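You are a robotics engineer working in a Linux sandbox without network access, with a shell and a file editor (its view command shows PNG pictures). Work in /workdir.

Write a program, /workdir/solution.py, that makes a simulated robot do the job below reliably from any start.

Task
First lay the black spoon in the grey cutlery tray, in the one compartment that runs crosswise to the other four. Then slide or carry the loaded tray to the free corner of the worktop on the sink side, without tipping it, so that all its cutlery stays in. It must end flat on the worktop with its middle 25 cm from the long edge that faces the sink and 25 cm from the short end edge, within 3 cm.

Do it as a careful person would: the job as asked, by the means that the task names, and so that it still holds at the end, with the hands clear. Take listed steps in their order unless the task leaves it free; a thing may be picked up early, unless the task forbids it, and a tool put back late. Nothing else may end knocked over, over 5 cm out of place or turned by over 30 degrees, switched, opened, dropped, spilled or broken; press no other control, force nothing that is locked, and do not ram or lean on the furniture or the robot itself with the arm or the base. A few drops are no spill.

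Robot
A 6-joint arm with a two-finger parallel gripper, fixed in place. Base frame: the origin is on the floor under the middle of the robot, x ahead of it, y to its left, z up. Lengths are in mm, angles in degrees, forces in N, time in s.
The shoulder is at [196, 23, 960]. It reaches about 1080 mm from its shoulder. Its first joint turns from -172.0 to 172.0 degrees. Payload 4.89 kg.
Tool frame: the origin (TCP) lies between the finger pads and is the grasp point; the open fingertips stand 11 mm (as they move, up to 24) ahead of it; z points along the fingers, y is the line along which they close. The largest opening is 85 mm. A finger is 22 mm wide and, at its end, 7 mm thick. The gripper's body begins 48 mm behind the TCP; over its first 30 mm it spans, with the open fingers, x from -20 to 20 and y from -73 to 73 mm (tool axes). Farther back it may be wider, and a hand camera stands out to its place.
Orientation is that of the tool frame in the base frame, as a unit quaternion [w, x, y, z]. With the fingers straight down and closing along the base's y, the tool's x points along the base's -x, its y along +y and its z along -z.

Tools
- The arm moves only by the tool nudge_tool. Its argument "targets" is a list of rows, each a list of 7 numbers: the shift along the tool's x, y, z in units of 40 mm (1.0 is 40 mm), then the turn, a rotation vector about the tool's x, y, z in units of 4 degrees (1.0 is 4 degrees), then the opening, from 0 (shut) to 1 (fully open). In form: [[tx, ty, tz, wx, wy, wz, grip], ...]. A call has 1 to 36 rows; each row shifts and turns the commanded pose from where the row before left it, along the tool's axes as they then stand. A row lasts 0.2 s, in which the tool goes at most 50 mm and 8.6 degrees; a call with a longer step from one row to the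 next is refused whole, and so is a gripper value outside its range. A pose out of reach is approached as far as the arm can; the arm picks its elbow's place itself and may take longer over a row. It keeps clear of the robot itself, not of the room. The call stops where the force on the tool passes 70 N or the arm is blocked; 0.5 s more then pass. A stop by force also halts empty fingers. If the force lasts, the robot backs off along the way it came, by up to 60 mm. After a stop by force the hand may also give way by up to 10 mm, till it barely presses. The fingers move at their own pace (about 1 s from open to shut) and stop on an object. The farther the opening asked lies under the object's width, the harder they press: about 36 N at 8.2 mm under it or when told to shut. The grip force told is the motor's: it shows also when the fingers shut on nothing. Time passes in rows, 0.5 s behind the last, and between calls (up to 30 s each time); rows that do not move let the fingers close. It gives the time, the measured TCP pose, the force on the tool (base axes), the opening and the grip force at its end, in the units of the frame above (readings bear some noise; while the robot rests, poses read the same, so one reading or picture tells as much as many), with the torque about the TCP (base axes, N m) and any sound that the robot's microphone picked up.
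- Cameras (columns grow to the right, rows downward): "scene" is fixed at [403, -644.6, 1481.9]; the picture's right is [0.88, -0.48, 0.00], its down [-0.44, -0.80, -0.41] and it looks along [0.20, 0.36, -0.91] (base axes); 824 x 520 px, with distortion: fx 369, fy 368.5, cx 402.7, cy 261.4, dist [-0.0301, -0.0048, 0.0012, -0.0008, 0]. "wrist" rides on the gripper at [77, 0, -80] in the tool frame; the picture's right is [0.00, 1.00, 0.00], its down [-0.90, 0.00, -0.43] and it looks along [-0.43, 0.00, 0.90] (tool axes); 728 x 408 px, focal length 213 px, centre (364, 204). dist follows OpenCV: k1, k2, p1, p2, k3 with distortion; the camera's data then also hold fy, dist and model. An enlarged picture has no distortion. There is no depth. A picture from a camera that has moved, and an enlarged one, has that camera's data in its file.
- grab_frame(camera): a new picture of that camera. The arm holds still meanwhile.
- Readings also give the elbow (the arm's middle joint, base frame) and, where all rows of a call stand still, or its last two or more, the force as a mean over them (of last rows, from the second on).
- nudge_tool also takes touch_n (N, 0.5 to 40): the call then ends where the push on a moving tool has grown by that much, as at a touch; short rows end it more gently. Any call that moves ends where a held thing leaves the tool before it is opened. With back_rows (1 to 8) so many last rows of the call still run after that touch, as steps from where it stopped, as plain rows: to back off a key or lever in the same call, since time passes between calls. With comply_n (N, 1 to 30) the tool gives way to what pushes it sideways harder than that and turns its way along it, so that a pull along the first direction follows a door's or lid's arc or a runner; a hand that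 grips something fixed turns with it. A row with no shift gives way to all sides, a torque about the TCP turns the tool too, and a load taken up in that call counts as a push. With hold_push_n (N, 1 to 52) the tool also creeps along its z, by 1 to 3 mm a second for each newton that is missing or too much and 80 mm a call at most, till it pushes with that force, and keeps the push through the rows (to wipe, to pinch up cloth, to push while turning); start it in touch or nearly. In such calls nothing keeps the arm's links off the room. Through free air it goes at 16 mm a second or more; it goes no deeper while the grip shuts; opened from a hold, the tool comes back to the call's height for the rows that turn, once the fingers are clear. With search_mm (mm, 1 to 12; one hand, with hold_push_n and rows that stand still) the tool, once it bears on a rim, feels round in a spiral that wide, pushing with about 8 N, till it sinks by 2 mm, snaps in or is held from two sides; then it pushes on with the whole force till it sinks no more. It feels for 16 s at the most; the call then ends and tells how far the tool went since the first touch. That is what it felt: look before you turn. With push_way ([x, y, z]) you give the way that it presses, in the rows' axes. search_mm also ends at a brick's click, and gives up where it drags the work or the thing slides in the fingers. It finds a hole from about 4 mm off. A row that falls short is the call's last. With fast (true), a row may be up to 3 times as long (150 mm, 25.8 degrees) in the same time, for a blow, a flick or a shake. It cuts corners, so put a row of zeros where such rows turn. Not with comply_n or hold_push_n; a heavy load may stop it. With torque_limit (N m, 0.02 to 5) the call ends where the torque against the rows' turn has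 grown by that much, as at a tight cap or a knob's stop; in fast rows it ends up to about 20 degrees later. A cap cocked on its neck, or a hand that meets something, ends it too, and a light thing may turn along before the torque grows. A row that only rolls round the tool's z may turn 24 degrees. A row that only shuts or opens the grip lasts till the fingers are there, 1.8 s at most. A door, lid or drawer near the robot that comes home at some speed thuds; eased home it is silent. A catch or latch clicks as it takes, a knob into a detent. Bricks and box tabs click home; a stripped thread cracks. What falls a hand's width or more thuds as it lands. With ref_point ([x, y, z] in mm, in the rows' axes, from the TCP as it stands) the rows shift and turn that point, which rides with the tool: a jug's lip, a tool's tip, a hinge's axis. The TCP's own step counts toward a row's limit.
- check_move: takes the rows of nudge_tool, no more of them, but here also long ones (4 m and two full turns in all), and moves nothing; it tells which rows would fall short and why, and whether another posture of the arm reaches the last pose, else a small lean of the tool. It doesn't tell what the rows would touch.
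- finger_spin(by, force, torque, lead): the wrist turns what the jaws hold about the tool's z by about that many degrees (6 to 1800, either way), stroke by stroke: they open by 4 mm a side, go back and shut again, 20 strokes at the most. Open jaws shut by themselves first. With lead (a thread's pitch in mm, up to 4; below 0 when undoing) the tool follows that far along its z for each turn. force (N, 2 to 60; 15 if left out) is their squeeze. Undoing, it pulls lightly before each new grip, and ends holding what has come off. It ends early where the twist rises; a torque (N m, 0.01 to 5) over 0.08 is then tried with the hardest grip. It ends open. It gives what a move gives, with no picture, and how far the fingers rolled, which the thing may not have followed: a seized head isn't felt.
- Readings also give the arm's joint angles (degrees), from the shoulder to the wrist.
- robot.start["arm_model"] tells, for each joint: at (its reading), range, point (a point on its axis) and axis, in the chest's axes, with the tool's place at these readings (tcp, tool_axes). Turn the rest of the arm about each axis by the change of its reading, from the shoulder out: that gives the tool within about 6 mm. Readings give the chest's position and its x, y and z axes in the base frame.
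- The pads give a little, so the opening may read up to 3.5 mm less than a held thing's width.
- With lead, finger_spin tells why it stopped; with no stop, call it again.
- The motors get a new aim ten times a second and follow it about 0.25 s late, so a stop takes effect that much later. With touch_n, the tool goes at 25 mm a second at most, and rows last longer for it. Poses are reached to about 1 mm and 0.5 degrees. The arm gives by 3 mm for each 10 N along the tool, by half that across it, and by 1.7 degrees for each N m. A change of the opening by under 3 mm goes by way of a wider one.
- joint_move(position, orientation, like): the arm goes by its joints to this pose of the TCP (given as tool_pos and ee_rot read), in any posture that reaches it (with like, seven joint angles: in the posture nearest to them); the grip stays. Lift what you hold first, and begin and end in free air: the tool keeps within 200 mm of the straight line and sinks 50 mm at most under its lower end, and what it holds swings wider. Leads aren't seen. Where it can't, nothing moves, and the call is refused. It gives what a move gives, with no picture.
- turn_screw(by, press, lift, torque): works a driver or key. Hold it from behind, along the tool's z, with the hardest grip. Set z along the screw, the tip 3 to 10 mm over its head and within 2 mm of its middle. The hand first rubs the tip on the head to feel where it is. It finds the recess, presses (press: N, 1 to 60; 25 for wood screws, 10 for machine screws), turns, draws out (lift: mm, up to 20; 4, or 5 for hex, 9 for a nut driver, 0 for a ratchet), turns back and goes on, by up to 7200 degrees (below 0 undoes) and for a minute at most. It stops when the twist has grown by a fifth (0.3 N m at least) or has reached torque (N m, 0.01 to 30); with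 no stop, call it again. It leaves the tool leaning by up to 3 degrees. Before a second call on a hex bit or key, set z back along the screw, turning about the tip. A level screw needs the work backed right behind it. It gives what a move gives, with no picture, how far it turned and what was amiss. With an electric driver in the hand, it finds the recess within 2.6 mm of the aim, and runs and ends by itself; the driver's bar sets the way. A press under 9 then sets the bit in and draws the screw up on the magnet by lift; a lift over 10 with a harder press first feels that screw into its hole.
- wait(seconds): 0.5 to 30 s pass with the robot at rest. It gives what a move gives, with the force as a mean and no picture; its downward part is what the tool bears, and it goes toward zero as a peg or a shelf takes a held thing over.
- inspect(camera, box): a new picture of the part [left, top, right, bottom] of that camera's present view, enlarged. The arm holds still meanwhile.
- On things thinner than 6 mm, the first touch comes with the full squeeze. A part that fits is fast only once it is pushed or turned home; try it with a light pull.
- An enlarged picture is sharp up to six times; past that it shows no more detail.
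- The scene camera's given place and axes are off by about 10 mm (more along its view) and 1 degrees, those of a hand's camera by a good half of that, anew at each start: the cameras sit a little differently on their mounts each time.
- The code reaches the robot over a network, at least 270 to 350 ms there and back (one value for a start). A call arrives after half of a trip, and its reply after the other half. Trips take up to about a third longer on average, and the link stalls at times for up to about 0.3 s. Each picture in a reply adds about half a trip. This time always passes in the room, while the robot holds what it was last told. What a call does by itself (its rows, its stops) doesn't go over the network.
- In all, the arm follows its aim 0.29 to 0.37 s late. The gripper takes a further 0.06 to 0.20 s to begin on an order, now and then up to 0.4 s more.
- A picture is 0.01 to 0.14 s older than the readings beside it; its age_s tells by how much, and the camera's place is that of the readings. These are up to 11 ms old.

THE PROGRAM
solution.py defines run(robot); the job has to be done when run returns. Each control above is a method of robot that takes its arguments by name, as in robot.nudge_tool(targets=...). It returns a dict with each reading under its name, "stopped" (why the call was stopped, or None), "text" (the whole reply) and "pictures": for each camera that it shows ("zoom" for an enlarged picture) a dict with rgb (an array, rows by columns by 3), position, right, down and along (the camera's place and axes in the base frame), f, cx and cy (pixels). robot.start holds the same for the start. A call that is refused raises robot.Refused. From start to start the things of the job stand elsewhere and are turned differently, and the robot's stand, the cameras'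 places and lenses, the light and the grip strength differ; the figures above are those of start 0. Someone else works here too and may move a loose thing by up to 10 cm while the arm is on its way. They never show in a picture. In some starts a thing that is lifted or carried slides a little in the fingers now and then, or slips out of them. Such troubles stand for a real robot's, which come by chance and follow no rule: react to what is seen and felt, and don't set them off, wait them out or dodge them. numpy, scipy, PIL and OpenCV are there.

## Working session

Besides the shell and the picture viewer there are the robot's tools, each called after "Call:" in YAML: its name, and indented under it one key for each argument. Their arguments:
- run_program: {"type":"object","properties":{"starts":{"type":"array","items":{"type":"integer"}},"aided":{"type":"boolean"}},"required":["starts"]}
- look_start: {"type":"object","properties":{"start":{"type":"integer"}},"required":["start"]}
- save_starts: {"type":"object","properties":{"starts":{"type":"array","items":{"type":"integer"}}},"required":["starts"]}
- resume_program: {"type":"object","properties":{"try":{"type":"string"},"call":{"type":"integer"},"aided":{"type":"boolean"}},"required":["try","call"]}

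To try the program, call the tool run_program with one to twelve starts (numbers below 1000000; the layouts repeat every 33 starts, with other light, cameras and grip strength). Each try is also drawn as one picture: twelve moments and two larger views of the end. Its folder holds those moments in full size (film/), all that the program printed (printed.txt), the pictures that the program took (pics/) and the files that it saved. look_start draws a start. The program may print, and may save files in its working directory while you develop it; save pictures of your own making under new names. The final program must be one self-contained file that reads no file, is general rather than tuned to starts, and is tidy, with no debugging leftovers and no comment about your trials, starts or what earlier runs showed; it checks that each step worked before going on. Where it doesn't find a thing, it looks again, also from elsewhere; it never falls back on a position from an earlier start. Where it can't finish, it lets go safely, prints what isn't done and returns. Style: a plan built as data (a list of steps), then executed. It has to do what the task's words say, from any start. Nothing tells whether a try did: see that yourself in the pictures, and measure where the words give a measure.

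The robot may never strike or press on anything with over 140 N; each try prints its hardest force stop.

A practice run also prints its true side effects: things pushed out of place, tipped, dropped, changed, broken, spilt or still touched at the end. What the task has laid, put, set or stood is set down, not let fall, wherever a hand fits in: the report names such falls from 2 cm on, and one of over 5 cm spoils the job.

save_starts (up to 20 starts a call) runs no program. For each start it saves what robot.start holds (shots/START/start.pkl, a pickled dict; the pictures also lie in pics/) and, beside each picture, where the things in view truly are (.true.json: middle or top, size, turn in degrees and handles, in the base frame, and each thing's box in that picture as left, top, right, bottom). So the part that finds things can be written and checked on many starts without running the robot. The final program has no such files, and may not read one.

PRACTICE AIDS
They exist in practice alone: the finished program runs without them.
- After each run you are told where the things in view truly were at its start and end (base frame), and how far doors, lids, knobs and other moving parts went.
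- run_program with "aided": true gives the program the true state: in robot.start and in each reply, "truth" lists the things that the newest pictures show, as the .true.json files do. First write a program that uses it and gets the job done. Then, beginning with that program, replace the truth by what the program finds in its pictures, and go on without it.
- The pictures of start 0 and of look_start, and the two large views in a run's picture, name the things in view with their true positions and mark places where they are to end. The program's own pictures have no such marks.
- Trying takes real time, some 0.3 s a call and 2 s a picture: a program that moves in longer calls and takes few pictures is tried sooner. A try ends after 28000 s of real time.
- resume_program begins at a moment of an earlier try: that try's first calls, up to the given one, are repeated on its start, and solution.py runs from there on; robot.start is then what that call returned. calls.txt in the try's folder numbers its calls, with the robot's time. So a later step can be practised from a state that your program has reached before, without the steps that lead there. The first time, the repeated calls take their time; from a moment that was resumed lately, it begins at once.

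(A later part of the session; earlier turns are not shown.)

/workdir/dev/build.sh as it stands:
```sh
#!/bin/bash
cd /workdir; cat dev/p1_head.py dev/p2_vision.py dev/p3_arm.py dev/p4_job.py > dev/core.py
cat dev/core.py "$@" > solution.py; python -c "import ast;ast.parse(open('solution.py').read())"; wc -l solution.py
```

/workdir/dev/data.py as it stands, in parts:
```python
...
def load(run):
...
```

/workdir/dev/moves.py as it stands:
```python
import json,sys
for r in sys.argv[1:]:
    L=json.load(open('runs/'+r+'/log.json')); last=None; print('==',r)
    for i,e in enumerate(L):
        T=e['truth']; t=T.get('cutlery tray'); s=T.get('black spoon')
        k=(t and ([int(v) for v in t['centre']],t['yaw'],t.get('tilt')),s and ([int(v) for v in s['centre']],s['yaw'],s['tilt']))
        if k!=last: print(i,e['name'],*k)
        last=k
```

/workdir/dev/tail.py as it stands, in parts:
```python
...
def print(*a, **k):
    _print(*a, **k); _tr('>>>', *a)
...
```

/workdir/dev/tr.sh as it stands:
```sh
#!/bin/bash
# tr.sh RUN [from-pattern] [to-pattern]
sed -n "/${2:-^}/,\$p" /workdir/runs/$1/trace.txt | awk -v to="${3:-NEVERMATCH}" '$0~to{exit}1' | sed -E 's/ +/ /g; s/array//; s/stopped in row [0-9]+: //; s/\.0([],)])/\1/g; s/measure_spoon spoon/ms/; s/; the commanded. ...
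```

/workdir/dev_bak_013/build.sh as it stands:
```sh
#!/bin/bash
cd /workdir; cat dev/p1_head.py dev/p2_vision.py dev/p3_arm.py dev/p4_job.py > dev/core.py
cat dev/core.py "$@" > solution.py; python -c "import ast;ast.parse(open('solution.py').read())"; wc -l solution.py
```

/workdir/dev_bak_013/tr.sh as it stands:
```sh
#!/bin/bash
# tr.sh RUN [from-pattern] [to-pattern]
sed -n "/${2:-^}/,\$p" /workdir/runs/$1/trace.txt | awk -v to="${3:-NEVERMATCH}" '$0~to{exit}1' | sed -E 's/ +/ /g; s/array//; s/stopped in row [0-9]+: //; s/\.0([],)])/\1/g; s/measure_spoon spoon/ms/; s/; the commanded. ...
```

Call:
run_program:
  starts: [2,17,19,22]
  aided: true

```text
start 2: the program ran to its end; ended at 291 s after 103 calls; force stops 0; side effects: none; picture: runs/050_start2/film.png
truly, at the start (base frame, mm): black spoon middle [636.0, -588.0, 925.0], turned 62.0 degrees; tray top [518.0, -393.0, 918.0], turned 180.0 degrees; cutlery tray middle [518.0, -255.0, 939.0], turned 180.0 degrees; peninsula worktop top [715.0, -370.0, 914.0], turned 180.0 degrees; dessert spoon middle [552.0, -222.0, 927.0], turned 90.0 degrees; fork middle [500.0, -222.0, 929.0], turned 90.0 degrees; fork middle [468.0, -222.0, 929.0], turned 90.0 degrees
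truly, at the end (base frame, mm): black spoon middle [546.0, 9.0, 929.0], turned 3.0 degrees; tray top [547.0, 11.0, 918.0], turned 180.0 degrees; cutlery tray middle [547.0, 149.0, 939.0], turned 180.0 degrees; peninsula worktop top [715.0, -370.0, 914.0], turned 180.0 degrees; dessert spoon middle [581.0, 182.0, 927.0], turned 90.0 degrees; fork middle [529.0, 182.0, 929.0], turned 90.0 degrees; fork middle [497.0, 182.0, 929.0], turned 90.0 degrees; plastic board middle [940.0, -80.0, 919.0], turned -88.0 degrees
truly, parts that move: curry jar flip lid turns from 0 (shut) to 170 (open) degrees: 152 at the start, 152 to 152 on the way, 152 at the end; curry jar inner flap turns from 0 (shut) to 110 (open) degrees: -0 at the start, -0 to -0 on the way, -0 at the end
Could not shove: the place is out of reach
Could not grip the spoon: the spoon does not show where it was
The tray's middle is 247 mm from the long edge and 248 mm from the end edge.
Done: the spoon lies in the crosswise compartment and the tray stands at the corner.

start 17: the program ran to its end; ended at 365 s after 128 calls; force stops 0; side effects: none; picture: runs/050_start17/film.png
truly, at the start (base frame, mm): black spoon middle [767.0, -664.0, 925.0], turned -173.0 degrees; tray top [726.0, -400.0, 918.0], turned 180.0 degrees; cutlery tray middle [726.0, -262.0, 939.0], turned 180.0 degrees; peninsula worktop top [815.0, -420.0, 914.0], turned 180.0 degrees
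truly, at the end (base frame, mm): black spoon middle [649.0, -36.0, 929.0], turned -180.0 degrees; tray top [649.0, -37.0, 918.0], turned 179.0 degrees; cutlery tray middle [650.0, 101.0, 939.0], turned 179.0 degrees; peninsula worktop top [815.0, -420.0, 914.0], turned 180.0 degrees; dessert spoon middle [685.0, 134.0, 927.0], turned 89.0 degrees; fork middle [633.0, 135.0, 929.0], turned 89.0 degrees; fork middle [601.0, 135.0, 929.0], turned 89.0 degrees; kitchen scale tare button middle [907.0, 115.0, 933.0], slid to -0.0 (shut 0.0, open 2.0); plastic board middle [1040.0, -130.0, 919.0], turned -88.0 degrees; kitchen scale middle [993.0, 170.0, 923.0], turned -90.0 degrees
truly, parts that move: kitchen scale tare button slides from 0 (shut) to 2 (open) mm: -0 at the start, -0 to -0 on the way, -0 at the end; curry jar flip lid turns from 0 (shut) to 170 (open) degrees: 152 at the start, 152 to 152 on the way, 152 at the end; curry jar inner flap turns from 0 (shut) to 110 (open) degrees: -0 at the start, -0 to -0 on the way, -0 at the end
shoved to [ 825.9 -652.   914.1] -173 1007 grasp [20.0, 8.0, 20.0, 36, 10.0, 0.0]
shoved to [ 870.7 -690.2  914.1] -172 1066 grasp None
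The tray's middle is 252 mm from the long edge and 248 mm from the end edge.
Done: the spoon lies in the crosswise compartment and the tray stands at the corner.

start 19: the program ran to its end; ended at 255 s after 93 calls; force stops 0; side effects: none; picture: runs/050_start19/film.png
truly, at the start (base frame, mm): black spoon middle [702.0, -730.0, 925.0], turned -21.0 degrees; tray top [767.0, -452.0, 918.0], turned 180.0 degrees; cutlery tray middle [767.0, -314.0, 939.0], turned 180.0 degrees; peninsula worktop top [815.0, -470.0, 914.0], turned 180.0 degrees; fork middle [749.0, -281.0, 929.0], turned 90.0 degrees; dessert spoon middle [801.0, -281.0, 927.0], turned 90.0 degrees
truly, at the end (base frame, mm): black spoon middle [652.0, -93.0, 929.0], turned 1.0 degrees; tray top [650.0, -92.0, 918.0], turned 180.0 degrees; cutlery tray middle [651.0, 46.0, 939.0], turned 180.0 degrees; peninsula worktop top [815.0, -470.0, 914.0], turned 180.0 degrees; fork middle [633.0, 79.0, 929.0], turned 90.0 degrees; dessert spoon middle [685.0, 79.0, 927.0], turned 90.0 degrees; fork middle [601.0, 79.0, 929.0], turned 90.0 degrees; kitchen scale tare button middle [1009.0, 65.0, 933.0], slid to -0.0 (shut 0.0, open 2.0); plastic board middle [1040.0, -180.0, 919.0], turned -88.0 degrees
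truly, parts that move: curry jar inner flap turns from 0 (shut) to 110 (open) degrees: -0 at the start, -0 to -0 on the way, -0 at the end; curry jar flip lid turns from 0 (shut) to 170 (open) degrees: 152 at the start, 152 to 152 on the way, 152 at the end; kitchen scale tare button slides from 0 (shut) to 2 (open) mm: -0 at the start, -0 to -0 on the way, -0 at the end
Could not shove: the fingers shut to 0.0 mm, not on the spoon
The tray's middle is 250 mm from the long edge and 251 mm from the end edge.
Done: the spoon lies in the crosswise compartment and the tray stands at the corner.

start 22: the program ran to its end; ended at 320 s after 106 calls; force stops 0; side effects: none; picture: runs/050_start22/film.png
truly, at the start (base frame, mm): black spoon middle [639.0, -781.0, 925.0], turned 95.0 degrees; tray top [667.0, -416.0, 918.0], turned 180.0 degrees; cutlery tray middle [667.0, -278.0, 939.0], turned 180.0 degrees; peninsula worktop top [765.0, -420.0, 914.0], turned 180.0 degrees; fork middle [617.0, -245.0, 929.0], turned 90.0 degrees; fork middle [649.0, -245.0, 929.0], turned 90.0 degrees; dessert spoon middle [701.0, -245.0, 927.0], turned 90.0 degrees
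truly, at the end (base frame, mm): black spoon middle [599.0, -42.0, 929.0], turned 179.0 degrees; tray top [600.0, -40.0, 918.0], turned 180.0 degrees; cutlery tray middle [601.0, 98.0, 939.0], turned 180.0 degrees; peninsula worktop top [765.0, -420.0, 914.0], turned 180.0 degrees; dessert spoon middle [635.0, 130.0, 927.0], turned 90.0 degrees; fork middle [583.0, 131.0, 929.0], turned 90.0 degrees; fork middle [551.0, 131.0, 929.0], turned 90.0 degrees; plastic board middle [990.0, -130.0, 919.0], turned -88.0 degrees; kitchen scale tare button middle [990.0, 115.0, 933.0], slid to -0.0 (shut 0.0, open 2.0)
truly, parts that move: curry jar flip lid turns from 0 (shut) to 170 (open) degrees: 152 at the start, 152 to 152 on the way, 152 at the end; curry jar inner flap turns from 0 (shut) to 110 (open) degrees: -0 at the start, -0 to -0 on the way, -0 at the end; kitchen scale tare button slides from 0 (shut) to 2 (open) mm: -0 at the start, -0 to -0 on the way, -0 at the end
shoved to [ 692.8 -855.9  913.9] 93 1065 grasp None
The tray's middle is 252 mm from the long edge and 252 mm from the end edge.
Done: the spoon lies in the crosswise compartment and the tray stands at the corner.
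```

```bash
cd /workdir; for r in 17 19 22; do echo "== $r"; dev/tr.sh 050_start$r "^shove" "carry the spoon"; python dev/moves.py 050_start$r; done
```

```text
== 17
== 050_start17
0 find_corner ([726, -262, 939], 180.0, 0) ([767, -664, 925], -173.0, 0)
14 draw_spoon ([726, -262, 939], 180.0, 0) ([827, -652, 925], -173.0, 0)
18 draw_spoon ([726, -262, 939], 180.0, 0) ([871, -690, 925], -173.0, 0)
22 draw_spoon_nearer ([726, -262, 939], 180.0, 0) ([797, -633, 925], 179.0, 0)
28 carry_spoon ([726, -262, 939], 180.0, 0) ([726, -400, 1005], -178.0, 9)
29 check_spoon ([726, -262, 939], 180.0, 0) ([726, -399, 929], -179.0, 0)
36 check_tray ([650, 101, 939], 179.0, 0) ([649, -36, 929], -180.0, 0)
== 19
== 050_start19
0 find_corner ([767, -314, 939], 180.0, 0) ([702, -730, 925], -21.0, 0)
13 find_tray ([767, -314, 939], 180.0, 0) ([758, -720, 925], -19.0, 0)
19 carry_spoon ([767, -314, 939], 180.0, 0) ([766, -453, 1010], 1.0, 5)
20 check_spoon ([767, -314, 939], 180.0, 0) ([768, -453, 929], 2.0, 0)
27 check_tray ([651, 46, 939], 180.0, 0) ([652, -93, 929], 1.0, 0)
== 22
== 050_start22
0 find_corner ([667, -278, 939], 180.0, 0) ([639, -781, 925], 95.0, 0)
12 draw_spoon ([667, -278, 939], 180.0, 0) ([692, -855, 925], 93.0, 0)
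16 draw_spoon_nearer ([667, -278, 939], 180.0, 0) ([635, -775, 925], 93.0, 0)
22 carry_spoon ([667, -278, 939], 180.0, 0) ([672, -416, 1009], -180.0, 2)
23 check_spoon ([667, -278, 939], -180.0, 0) ([666, -418, 929], 179.0, 0)
30 check_tray ([601, 98, 939], 180.0, 0) ([599, -42, 929], 179.0, 0)
```

Call:
resume_program:
  try: "047_start184"
  call: 42
  aided: true

```text
start 184: the program ran to its end; ended at 418 s after 112 calls; force stops 0; side effects: none; picture: runs/051_start184/film.png
truly, at the start (base frame, mm): black spoon middle [702.0, -730.0, 925.0], turned -21.0 degrees; tray top [767.0, -452.0, 918.0], turned 180.0 degrees; cutlery tray middle [767.0, -314.0, 939.0], turned 180.0 degrees; peninsula worktop top [815.0, -470.0, 914.0], turned 180.0 degrees
truly, at the end (base frame, mm): black spoon middle [654.0, -89.0, 929.0], turned 0.0 degrees; tray top [652.0, -88.0, 918.0], turned 180.0 degrees; cutlery tray middle [652.0, 50.0, 939.0], turned 180.0 degrees; peninsula worktop top [815.0, -470.0, 914.0], turned 180.0 degrees; dessert spoon middle [686.0, 83.0, 927.0], turned 90.0 degrees; fork middle [634.0, 83.0, 929.0], turned 90.0 degrees; fork middle [602.0, 83.0, 929.0], turned 90.0 degrees; plastic board middle [1040.0, -180.0, 919.0], turned -88.0 degrees
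truly, parts that move: curry jar inner flap turns from 0 (shut) to 110 (open) degrees: -0 at the start, -0 to -0 on the way, -0 at the end; curry jar flip lid turns from 0 (shut) to 170 (open) degrees: 152 at the start, 152 to 152 on the way, 152 at the end; kitchen scale tare button slides from 0 (shut) to 2 (open) mm: -0 at the start, -0 to -0 on the way, -0 at the end
shoved to [ 780.6 -794.5  914. ] -27 1074 grasp None
The tray's middle is 253 mm from the long edge and 248 mm from the end edge.
Done: the spoon lies in the crosswise compartment and the tray stands at the corner.
```

Call:
run_program:
  starts: [118,151,4,103,12]
  aided: true

```text
start 118: the program ran to its end; ended at 299 s after 108 calls; force stops 0; side effects: none; picture: runs/052_start118/film.png
truly, at the start (base frame, mm): black spoon middle [702.0, -730.0, 925.0], turned -21.0 degrees; tray top [767.0, -452.0, 918.0], turned 180.0 degrees; cutlery tray middle [767.0, -314.0, 939.0], turned 180.0 degrees; peninsula worktop top [815.0, -470.0, 914.0], turned 180.0 degrees
truly, at the end (base frame, mm): black spoon middle [644.0, -90.0, 929.0], turned 0.0 degrees; tray top [646.0, -89.0, 918.0], turned -180.0 degrees; cutlery tray middle [646.0, 49.0, 939.0], turned -180.0 degrees; peninsula worktop top [815.0, -470.0, 914.0], turned 180.0 degrees; fork middle [628.0, 82.0, 929.0], turned 90.0 degrees; dessert spoon middle [680.0, 82.0, 927.0], turned 90.0 degrees; fork middle [596.0, 82.0, 929.0], turned 90.0 degrees; plastic board middle [1040.0, -180.0, 919.0], turned -88.0 degrees
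truly, parts that move: curry jar inner flap turns from 0 (shut) to 110 (open) degrees: -0 at the start, -0 to -0 on the way, -0 at the end; curry jar flip lid turns from 0 (shut) to 170 (open) degrees: 152 at the start, 152 to 152 on the way, 152 at the end; kitchen scale tare button slides from 0 (shut) to 2 (open) mm: -0 at the start, -0 to -0 on the way, -0 at the end
shoved to [ 772.  -794.2  914. ] -3 1068 grasp None
Could not draw the spoon within reach: the fingers shut to 0.0 mm, not on the spoon
The tray's middle is 247 mm from the long edge and 250 mm from the end edge.
Done: the spoon lies in the crosswise compartment and the tray stands at the corner.

start 151: the program ran to its end; ended at 292 s after 108 calls; force stops 0; side effects: none; picture: runs/052_start151/film.png
truly, at the start (base frame, mm): black spoon middle [702.0, -730.0, 925.0], turned -21.0 degrees; tray top [767.0, -452.0, 918.0], turned 180.0 degrees; cutlery tray middle [767.0, -314.0, 939.0], turned 180.0 degrees; peninsula worktop top [815.0, -470.0, 914.0], turned 180.0 degrees
truly, at the end (base frame, mm): black spoon middle [653.0, -86.0, 929.0], turned 1.0 degrees; tray top [652.0, -87.0, 918.0], turned -180.0 degrees; cutlery tray middle [651.0, 51.0, 939.0], turned -180.0 degrees; peninsula worktop top [815.0, -470.0, 914.0], turned 180.0 degrees; fork middle [633.0, 84.0, 929.0], turned 91.0 degrees; dessert spoon middle [685.0, 85.0, 927.0], turned 91.0 degrees; fork middle [601.0, 84.0, 929.0], turned 91.0 degrees; plastic board middle [1040.0, -180.0, 919.0], turned -88.0 degrees
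truly, parts that move: curry jar inner flap turns from 0 (shut) to 110 (open) degrees: -0 at the start, -0 to -0 on the way, -0 at the end; curry jar flip lid turns from 0 (shut) to 170 (open) degrees: 152 at the start, 152 to 152 on the way, 152 at the end
Could not shove: the fingers shut to 0.0 mm, not on the spoon
The tray's middle is 250 mm from the long edge and 247 mm from the end edge.
Done: the spoon lies in the crosswise compartment and the tray stands at the corner.

start 4: the program ran to its end; ended at 294 s after 113 calls; force stops 0; side effects: none; picture: runs/052_start4/film.png
truly, at the start (base frame, mm): black spoon middle [686.0, -694.0, 925.0], turned -6.0 degrees; tray top [663.0, -395.0, 918.0], turned 180.0 degrees; cutlery tray middle [663.0, -257.0, 939.0], turned 180.0 degrees; fork middle [613.0, -224.0, 929.0], turned 90.0 degrees; fork middle [645.0, -224.0, 929.0], turned 90.0 degrees; dessert spoon middle [697.0, -224.0, 927.0], turned 90.0 degrees
truly, at the end (base frame, mm): black spoon middle [649.0, -40.0, 929.0], turned 3.0 degrees; tray top [645.0, -41.0, 918.0], turned 180.0 degrees; cutlery tray middle [646.0, 97.0, 939.0], turned 180.0 degrees; peninsula worktop top [815.0, -420.0, 914.0], turned 180.0 degrees; dessert spoon middle [681.0, 130.0, 927.0], turned 90.0 degrees; fork middle [628.0, 130.0, 929.0], turned 90.0 degrees; fork middle [596.0, 130.0, 929.0], turned 90.0 degrees; plastic board middle [1040.0, -130.0, 919.0], turned -88.0 degrees
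truly, parts that move: curry jar flip lid turns from 0 (shut) to 170 (open) degrees: 152 at the start, 152 to 152 on the way, 152 at the end
shoved to [ 778.5 -788.3  913.9] 8 1068 grasp None
The tray's middle is 248 mm from the long edge and 251 mm from the end edge.
Done: the spoon lies in the crosswise compartment and the tray stands at the corner.

start 103: the program ran to its end; ended at 341 s after 130 calls; force stops 0; side effects: none; picture: runs/052_start103/film.png
truly, at the start (base frame, mm): black spoon middle [686.0, -694.0, 925.0], turned -6.0 degrees; tray top [663.0, -395.0, 918.0], turned 180.0 degrees; cutlery tray middle [663.0, -257.0, 939.0], turned 180.0 degrees; peninsula worktop top [815.0, -420.0, 914.0], turned 180.0 degrees
truly, at the end (base frame, mm): black spoon middle [651.0, -41.0, 929.0], turned -1.0 degrees; tray top [650.0, -40.0, 918.0], turned 180.0 degrees; cutlery tray middle [650.0, 98.0, 939.0], turned 180.0 degrees; peninsula worktop top [815.0, -420.0, 914.0], turned 180.0 degrees; dessert spoon middle [685.0, 131.0, 927.0], turned 90.0 degrees; fork middle [632.0, 131.0, 929.0], turned 90.0 degrees; fork middle [600.0, 132.0, 929.0], turned 90.0 degrees; kitchen scale tare button middle [1002.0, 115.0, 933.0], slid to -0.0 (shut 0.0, open 2.0); plastic board middle [1040.0, -130.0, 919.0], turned -88.0 degrees
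truly, parts that move: kitchen scale tare button slides from 0 (shut) to 2 (open) mm: -0 at the start, -0 to -0 on the way, -0 at the end
shoved to [ 776.9 -785.4  914. ] 10 1064 grasp None
Could not carry the spoon to the tray: stopped in row 10: the held thing left the tool; the commanded pose is now the measured one
The tray's middle is 251 mm from the long edge and 250 mm from the end edge.
Done: the spoon lies in the crosswise compartment and the tray stands at the corner.

start 12: the program ran to its end; ended at 302 s after 113 calls; force stops 0; side effects: wood spoon was pushed out of place; picture: runs/052_start12/film.png
truly, at the start (base frame, mm): black spoon middle [547.0, -641.0, 925.0], turned -49.0 degrees; tray top [654.0, -360.0, 918.0], turned 180.0 degrees; cutlery tray middle [654.0, -222.0, 939.0], turned 180.0 degrees; peninsula worktop top [715.0, -420.0, 914.0], turned 180.0 degrees; fork middle [636.0, -189.0, 929.0], turned 90.0 degrees; dessert spoon middle [688.0, -189.0, 927.0], turned 90.0 degrees
truly, at the end (base frame, mm): black spoon middle [546.0, -40.0, 929.0], turned 2.0 degrees; tray top [545.0, -41.0, 918.0], turned 179.0 degrees; cutlery tray middle [547.0, 97.0, 939.0], turned 179.0 degrees; peninsula worktop top [715.0, -420.0, 914.0], turned 180.0 degrees; dessert spoon middle [582.0, 130.0, 927.0], turned 89.0 degrees; fork middle [529.0, 130.0, 929.0], turned 89.0 degrees; fork middle [497.0, 131.0, 929.0], turned 89.0 degrees; plastic board middle [940.0, -130.0, 919.0], turned -88.0 degrees
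truly, parts that move: curry jar flip lid turns from 0 (shut) to 170 (open) degrees: 152 at the start, 152 to 152 on the way, 152 at the end; curry jar inner flap turns from 0 (shut) to 110 (open) degrees: -0 at the start, -0 to -0 on the way, -0 at the end
shoved to [ 713.5 -842.1  913.9] -37 1067 grasp None
The tray's middle is 246 mm from the long edge and 250 mm from the end edge.
Done: the spoon lies in the crosswise compartment and the tray stands at the corner.
```

```bash
cd /workdir; for r in 051_start184 052_start118 052_start151 052_start4 052_start103 052_start12; do echo "== $r"; dev/tr.sh $r "choose a grip" "carry the spoon" | grep -v "sight\|locate tray"; python dev/moves.py $r | cut -d' ' -f1,2,8-; done
```

```text
== 051_start184
choose a grip on the spoon t 194.4
 Grasp None
 move [ 718.1 -754.2 938.3] err [-0.7 1.2 2.5] F [0.9, -1.3, 1.7] w 19.7 t 217.2 the force on the tool
 move [ 730.5 -767.4 942.6] err [-0.3 0.3 0.6] F [0, 0.2, -1.1] w 5.5 t 221.4 
 #17 ms ('spoon0', ([-3.4, 2.5, -0.5, 0.3, 0. ]), 1, 0.59, 0)
>>> shoved to [ 780.6 -794.5 914. ] -27 1074 grasp None
draw the spoon within reach t 240.5
 move [ 731. -766.5 938.3] err [0.3 1.4 2.7] F [0.5, -0.4, 1.2] w 20.1 t 264.8 the force on the tool
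 move [ 657.4 -683.6 943. ] err [ 0.7 0.1 -1.4] F [0.1, -0.8, 0.3] w 5.4 t 273.6 
 #21 ms ('spoon0', ([-3.1, 2.2, -0.5, 0.3, 0. ]), 1, 0.64, 0)
grip the spoon t 291.4
 #22 confirm spoon0 [-3. 2.3 -0.5 0.2 0. ] 22 1.0 shift 0.2 
 move [ 696.4 -705. 941.1] err [-0.2 -1.3 -0.5] F [0, 0.3, 0.6] w 20.1 t 307.9 
 #23 confirm spoon0 [-3.1 2. -0.5 0.1 0. ] 8 0.88 shift 0.3 
 width 6.1
== 051_start184
0 find_corner ([771, -784, 925], -26.0, 0)
14 draw_spoon ([784, -797, 925], -27.0, 0)
18 draw_spoon_nearer ([712, -714, 925], -28.0, 0)
24 carry_spoon ([771, -453, 1008], 1.0, 2)
25 check_spoon ([769, -453, 929], 0.0, 0)
32 check_tray ([654, -89, 929], 0.0, 0)
== 052_start118
choose a grip on the spoon t 76.9
 Grasp [5, 8, 30, -30, 0, 0]
 move [ 647.6 -706.2 938.1] err [ 0.1 -0.2 2.9] F [1.2, 0.5, -0.2] w 20.0 t 96.6 the force on the tool
 move [ 715.4 -784. 943. ] err [0.1 1.2 0.2] F [-0.6, -0.1, -0.8] w 3.0 t 105.1 
 #16 ms ('spoon0', ([-2. , -1.2, -0.5, 0.2, 0. ]), 1, 0.64, 0)
>>> shoved to [ 772. -794.2 914. ] -3 1068 grasp None
draw the spoon within reach t 123.4
 move [ 715.2 -783.5 937.1] err [0.3 0. 5.1] F [0.2, -0.5, 0.4] w 19.9 t 146.8 the force on the tool
>>> Could not draw the spoon within reach: the fingers shut to 0.0 mm, not on the spoon
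measure the tray t 151.0
find the spoon t 155.0
 move [ 687.3 -667.3 1192.2] err [ 4.9 -2.3 3.1] F [-0.5, -0.3, -0.9] w 0.0 t 158.6 
 #20 ms ('spoon0', ([-2.4, -0.9, -0.5, 0.3, 0. ]), 1, 0.59, 0)
choose a grip on the spoon t 164.6
 Grasp [-10, 8, 20, -36, 0, 180]
grip the spoon t 164.6
 #21 confirm spoon0 [-1. 0.2 -0.5 0.1 0. ] 18 0.94 shift 1.8 
 move [ 699.5 -729.8 943.2] err [-0.8 -0.2 1. ] F [0.2, -0.4, 0.4] w 19.9 t 188.9 
 #22 confirm spoon0 [-1.1 0.4 -0.5 0.2 0. ] 20 1.0 shift 0.2 
 width 6.5
== 052_start118
0 find_corner ([702, -730, 925], -21.0, 0)
13 draw_spoon ([774, -793, 925], -3.0, 0)
17 find_tray ([719, -731, 925], -3.0, 0)
23 carry_spoon ([769, -454, 1011], 0.0, 0)
24 check_spoon ([765, -453, 929], 0.0, 0)
31 check_tray ([644, -90, 929], 0.0, 0)
== 052_start151
choose a grip on the spoon t 79.5
 Grasp [5, 8, 30, -30, 0, 0]
 move [ 650. -705.5 938. ] err [ 0.8 -1.4 3.2] F [0.7, -0.1, 1.6] w 20.1 t 98.0 the force on the tool
>>> Could not shove: the fingers shut to 0.0 mm, not on the spoon
measure the tray t 102.4
find the spoon t 106.2
 move [ 645. -632.2 1210.4] err [-7.7 1.4 0. ] F [-1, -0.4, 0.1] w 0.0 t 110.0 
 #16 ms ('spoon0', ([ 0.1, 0.9, -0.6, -0.4, 0. ]), 1, 0.32, 0)
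choose a grip on the spoon t 116.8
 Grasp None
draw the spoon within reach t 116.8
 move [ 737.8 -749.5 938.5] err [ 1.2 -0.9 2.5] F [0.3, -0.1, 1.3] w 20.1 t 141.6 the force on the tool
 move [ 663.6 -670.3 942.9] err [-0.6 -0.2 -0.5] F [0.4, 0.3, -0.3] w 6.1 t 150.8 
 #20 ms ('spoon0', ([-0.5, 0. , -0.6, -0.1, 0. ]), 1, 0.3, 0)
grip the spoon t 168.9
 #21 confirm spoon0 [-2. 0.5 -0.6 -0.1 0. ] 26 1.0 shift 1.5 
 move [ 698. -687.7 941. ] err [-1.4 -1. -0.2] F [0.1, 0.3, 0] w 19.9 t 186.5 
 #22 confirm spoon0 [-2.1 0.1 -0.6 -0.1 0. ] 10 1.0 shift 0.4 
 width 6.4
== 052_start151
0 find_corner ([702, -730, 925], -21.0, 0)
13 find_tray ([788, -775, 925], -23.0, 0)
17 draw_spoon_nearer ([713, -694, 925], -24.0, 0)
23 carry_spoon ([770, -454, 1011], 0.0, 2)
24 check_spoon ([768, -451, 929], 1.0, 0)
31 check_tray ([653, -86, 929], 1.0, 0)
== 052_start4
choose a grip on the spoon t 80.6
 Grasp [5, 8, 30, -18, -5, 0]
 move [ 626.8 -681.3 937. ] err [0.7 0.8 5.2] F [0.2, 0.3, 0.9] w 20.1 t 97.0 the force on the tool
 move [ 721.4 -785.1 944.1] err [-0.4 -2.1 -0.3] F [-0.5, -0.3, -0.9] w 2.7 t 108.3 
 #17 ms ('spoon0', ([-3.5, -0.3, -0.6, -0.3, 0. ]), 1, 0.42, 0)
>>> shoved to [ 778.5 -788.3 913.9] 8 1068 grasp None
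draw the spoon within reach t 126.8
 move [ 721.1 -785.6 936.3] err [ 0.4 -0.7 6.6] F [0.7, 0.2, 1.8] w 19.9 t 149.9 the force on the tool
 move [ 647.4 -705. 944.9] err [ 1.8 1.4 -0.2] F [0.6, 0.5, -0.4] w 3.0 t 158.8 
 #21 ms ('spoon0', ([-2.5, -0.8, -0.6, -0.3, 0. ]), 1, 0.37, 0)
grip the spoon t 176.2
 #22 confirm spoon0 [-3.8 -1.8 -0.6 -0.3 0. ] 25 1.0 shift 1.7 
 move [ 688.4 -700.7 944.4] err [-2. -0.6 -0.8] F [-0.3, 1, -0.1] w 20.3 t 193.6 
 #23 confirm spoon0 [-3.8 -1.9 -0.6 -0.2 0. ] 9 1.0 shift 0.1 
 width 6.4
== 052_start4
0 find_corner ([686, -694, 925], -6.0, 0)
14 draw_spoon ([782, -788, 925], 8.0, 0)
18 draw_spoon_nearer ([708, -696, 925], 19.0, 0)
24 carry_spoon ([668, -395, 1007], 1.0, 10)
25 check_spoon ([667, -394, 929], 3.0, 0)
32 check_tray ([649, -40, 929], 3.0, 0)
== 052_start103
choose a grip on the spoon t 81.9
 Grasp [5, 8, 30, -18, -5, 0]
 move [ 628.1 -681.1 937.1] err [0.5 0. 5.1] F [0.1, 0.2, 0.8] w 20.0 t 99.5 the force on the tool
 move [ 722.2 -785. 944.1] err [0.6 0.8 1.6] F [-0.2, -0.3, 0.5] w 2.7 t 110.8 
 #15 ms ('spoon0', ([-2.1, -1.4, -0.5, -0.3, 0. ]), 1, 0.57, 0)
>>> shoved to [ 776.9 -785.4 914. ] 10 1064 grasp None
draw the spoon within reach t 129.3
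 move [ 719.8 -784.5 936.4] err [-0.9 0.5 7. ] F [-1, -0.3, -0.7] w 20.0 t 152.1 the force on the tool
 move [ 644.7 -702.9 945.4] err [-0.3 -0.8 -1. ] F [-0.4, -0.4, 0.3] w 2.6 t 161.2 
 #19 ms ('spoon0', ([-2. , -1.1, -0.5, 0.1, 0. ]), 1, 0.42, 0)
grip the spoon t 183.1
 #20 confirm spoon0 [-1.9 -1.3 -0.5 0.1 0. ] 24 1.0 shift 0.2 
 move [ 687.4 -698.6 944.5] err [ 0.1 0.5 -0.6] F [0.2, 0.1, 0.3] w 19.8 t 199.3 
 #21 confirm spoon0 [-2. -1. -0.5 0.2 0. ] 8 1.0 shift 0.2 
 width 6.7
== 052_start103
0 find_corner ([686, -694, 925], -6.0, 0)
12 draw_spoon ([779, -784, 925], 10.0, 0)
16 draw_spoon_nearer ([705, -694, 925], 20.0, 0)
22 find_tray ([649, -519, 925], 3.0, 0)
28 carry_spoon ([664, -396, 1006], 0.0, 0)
29 check_spoon ([665, -396, 929], 0.0, 0)
36 check_tray ([651, -41, 929], -1.0, 0)
== 052_start12
choose a grip on the spoon t 80.7
 Grasp [5, 8, 30, 0, 0, 0]
 move [ 508.4 -596.8 938.5] err [-0.7 -0.6 1.3] F [-0.2, -0.5, -0.4] w 19.7 t 96.4 
 move [ 671.2 -813.2 941.7] err [ 0.6 0.7 -1. ] F [-0.9, 0.4, 0] w 2.7 t 114.4 
 #16 ms ('spoon0', ([-0.5, -2.1, -0.6, -1. , 18. ]), 0.8, 1.45, 0)
>>> shoved to [ 713.5 -842.1 913.9] -37 1067 grasp None
draw the spoon within reach t 133.6
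 move [ 670.1 -807.6 938.7] err [0.6 2.2 1.7] F [-0.2, -0.1, 0.7] w 20.0 t 156.2 the force on the tool
 move [ 603.3 -718.5 942.1] err [0.2 0.7 1.2] F [0.2, -0.2, -0.6] w 2.7 t 165.1 
 #20 ms ('spoon0', ([-3. , 0.2, -0.6, -0.5, 0. ]), 1, 0.38, 0)
grip the spoon t 182.8
 #21 confirm spoon0 [-3.9 0.2 -0.6 -0.5 0. ] 28 1.0 shift 0.8 
 move [ 638.3 -733.5 941. ] err [ 0.5 -0.6 -0.2] F [-0.1, 0, -0.2] w 19.9 t 197.9 
 #22 confirm spoon0 [-3.8 0.2 -0.6 -0.4 0. ] 10 1.0 shift 0.0 
 width 6.5
== 052_start12
0 find_corner ([547, -641, 925], -49.0, 0)
13 draw_spoon ([714, -840, 925], -36.0, 18)
17 draw_spoon_nearer ([656, -737, 925], -13.0, 0)
23 carry_spoon ([655, -359, 1009], 2.0, 10)
24 check_spoon ([655, -359, 929], 3.0, 0)
31 check_tray ([546, -40, 929], 2.0, 0)
```

```bash
cd /workdir; python - <<'E'
import json
L=json.load(open('runs/052_start12/log.json')); last=None
for i,e in enumerate(L):
    T=e['truth']; w=T.get('wooden spoon'); s=T.get('black spoon')
    k=(w and (w['centre'],w['yaw']), s and (s['centre'],s['yaw']))
    if k!=last: print(i,e['stack'][-3:],*k)
    last=k
E
grep -h -o '"name": "wooden spoon"[^}]*' shots/12/pics/*.true.json | head -2 | cut -c1-200
```

```text
0 ['look', 'find_corner', '_act'] None ([547.0, -641.0, 925.0], -49.0)
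11 ['measure_spoon', 'find_spoon', '_act'] ([710.0, -930.0, 922.0], 100.0) ([547.0, -641.0, 925.0], -49.0)
13 ['find_tray', 'draw_spoon', '_shove'] ([710.0, -930.0, 922.0], 100.0) ([714.0, -840.0, 925.0], -36.0)
15 ['find_spoon', 'draw_spoon', '_shove'] ([781.0, -953.0, 922.0], 71.0) ([714.0, -840.0, 925.0], -36.0)
17 ['draw_spoon', 'draw_spoon_nearer', '_act'] ([781.0, -953.0, 922.0], 71.0) ([656.0, -737.0, 925.0], -13.0)
18 ['draw_spoon', 'draw_spoon_nearer', '_act'] ([803.0, -931.0, 922.0], 63.0) ([656.0, -737.0, 925.0], -13.0)
23 ['confirm', 'carry_spoon', '_act'] ([803.0, -931.0, 922.0], 63.0) ([655.0, -359.0, 1009.0], 2.0)
24 ['find_tray', 'check_spoon', '_act'] ([803.0, -931.0, 922.0], 63.0) ([655.0, -359.0, 929.0], 3.0)
31 ['find_tray', 'check_tray', '_act'] ([803.0, -931.0, 922.0], 63.0) ([546.0, -40.0, 929.0], 2.0)
```

```bash
cd /workdir; dev/build.sh; cp solution.py dev/clean_053.py; md5sum solution.py; awk 'length>100' solution.py | wc -l; diff dev/clean_038.py solution.py; python -m pyflakes solution.py 2>&1 | head -5
```

```text
1056 solution.py
150c1b39e63d6024a81a9625687a8c1c  solution.py
0
46a47
> EASY_REACH = 980.0  # shoulder to a thing on the worktop that the leaning hand can still grip
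50a52
> FINGER_HEEL = np.array([11.0, 0.0, 24.0])  # the fingertips' edge on the camera's side
803a806,840
> def draw_spoon(job, above, pull, opening=0.0):
>     """Go down from this pose, into the bowl or round the handle, draw the spoon and look again."""
>     hand = job.hand
>     hand.fingers(opening)
>     hand.settle_at(above)
>     if hand.move(above.shifted(-LIFT - BOWL[2] * UP), CREEP, touch=3.0) > 35.0:
>         raise Setback("the fingertips met something above the spoon")
>     if opening:
>         hand.pinch("spoon")
>     hand.move(hand.pose.shifted(pull + (2.0 if opening else -0.5) * UP), CREEP, touch=10.0)
>     hand.fingers(opening)
>     job.rise()
>     for look_again in (find_tray, find_spoon, choose_grasp):
>         look_again(job)
> 
> 
> def spoon_is_too_far(job):
>     return not job.grasp and norm(job.spoon.origin - SHOULDER) > EASY_REACH
> 
> 
> def draw_spoon_nearer(job):
>     """Draw the spoon toward the robot: by its handle if that points this way, else by its bowl."""
>     inward = unit((SHOULDER - job.spoon.origin) * [1.0, 1.0, 0.0])
>     to_bowl = job.spoon.axes[:, 0]
>     if to_bowl @ inward < -0.3:
>         handle = job.spoon.world(handle_points(job.lie.frame, -50.0))
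>         above = aim(FINGER_HEEL, handle + LIFT, job.spoon.yaw, 25.0 * np.cross(to_bowl, UP))
>         draw_spoon(job, above, 110.0 * inward, 20.0)
>     else:
>         bowl = job.spoon.world(job.lie.frame.world(BOWL))
>         draw_spoon(job, aim(FINGER_HEEL, bowl + LIFT, heading(-inward)), 110.0 * inward)
>     if spoon_is_too_far(job):
>         raise Setback("it is still out of reach")
> 
> 
813,814c850
<     """Set the shut fingertips into the spoon's bowl and draw it away from the wall beside it."""
<     hand = job.hand
---
>     """Draw the spoon by its bowl away from the wall beside it."""
827,834c863
<     hand.fingers(0.0)
<     hand.settle_at(above)
<     if hand.move(above.shifted(-LIFT - BOWL[2] * UP), CREEP, touch=3.0) > 35.0:
<         raise Setback("the fingertips met something above the spoon")
<     hand.move(hand.pose.shifted(pull - 0.5 * UP), CREEP, touch=10.0)
<     job.rise()
<     for look_again in (find_tray, find_spoon, choose_grasp):
<         look_again(job)
---
>     draw_spoon(job, above, pull)
869c898
<     job.taken_from = hand.pose
---
>     job.taken_from, width = hand.pose, hand.readings["width"]
876a906,907
>         if hand.holding and hand.readings["width"] < width - 1.5:
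>             raise Setback("the spoon has turned in the fingers and may hang below the rim")
988a1020,1021
>     Step("draw the spoon within reach", draw_spoon_nearer, "measure the tray", 4,
>          when=spoon_is_too_far),
python3.13: No module named pyflakes
```

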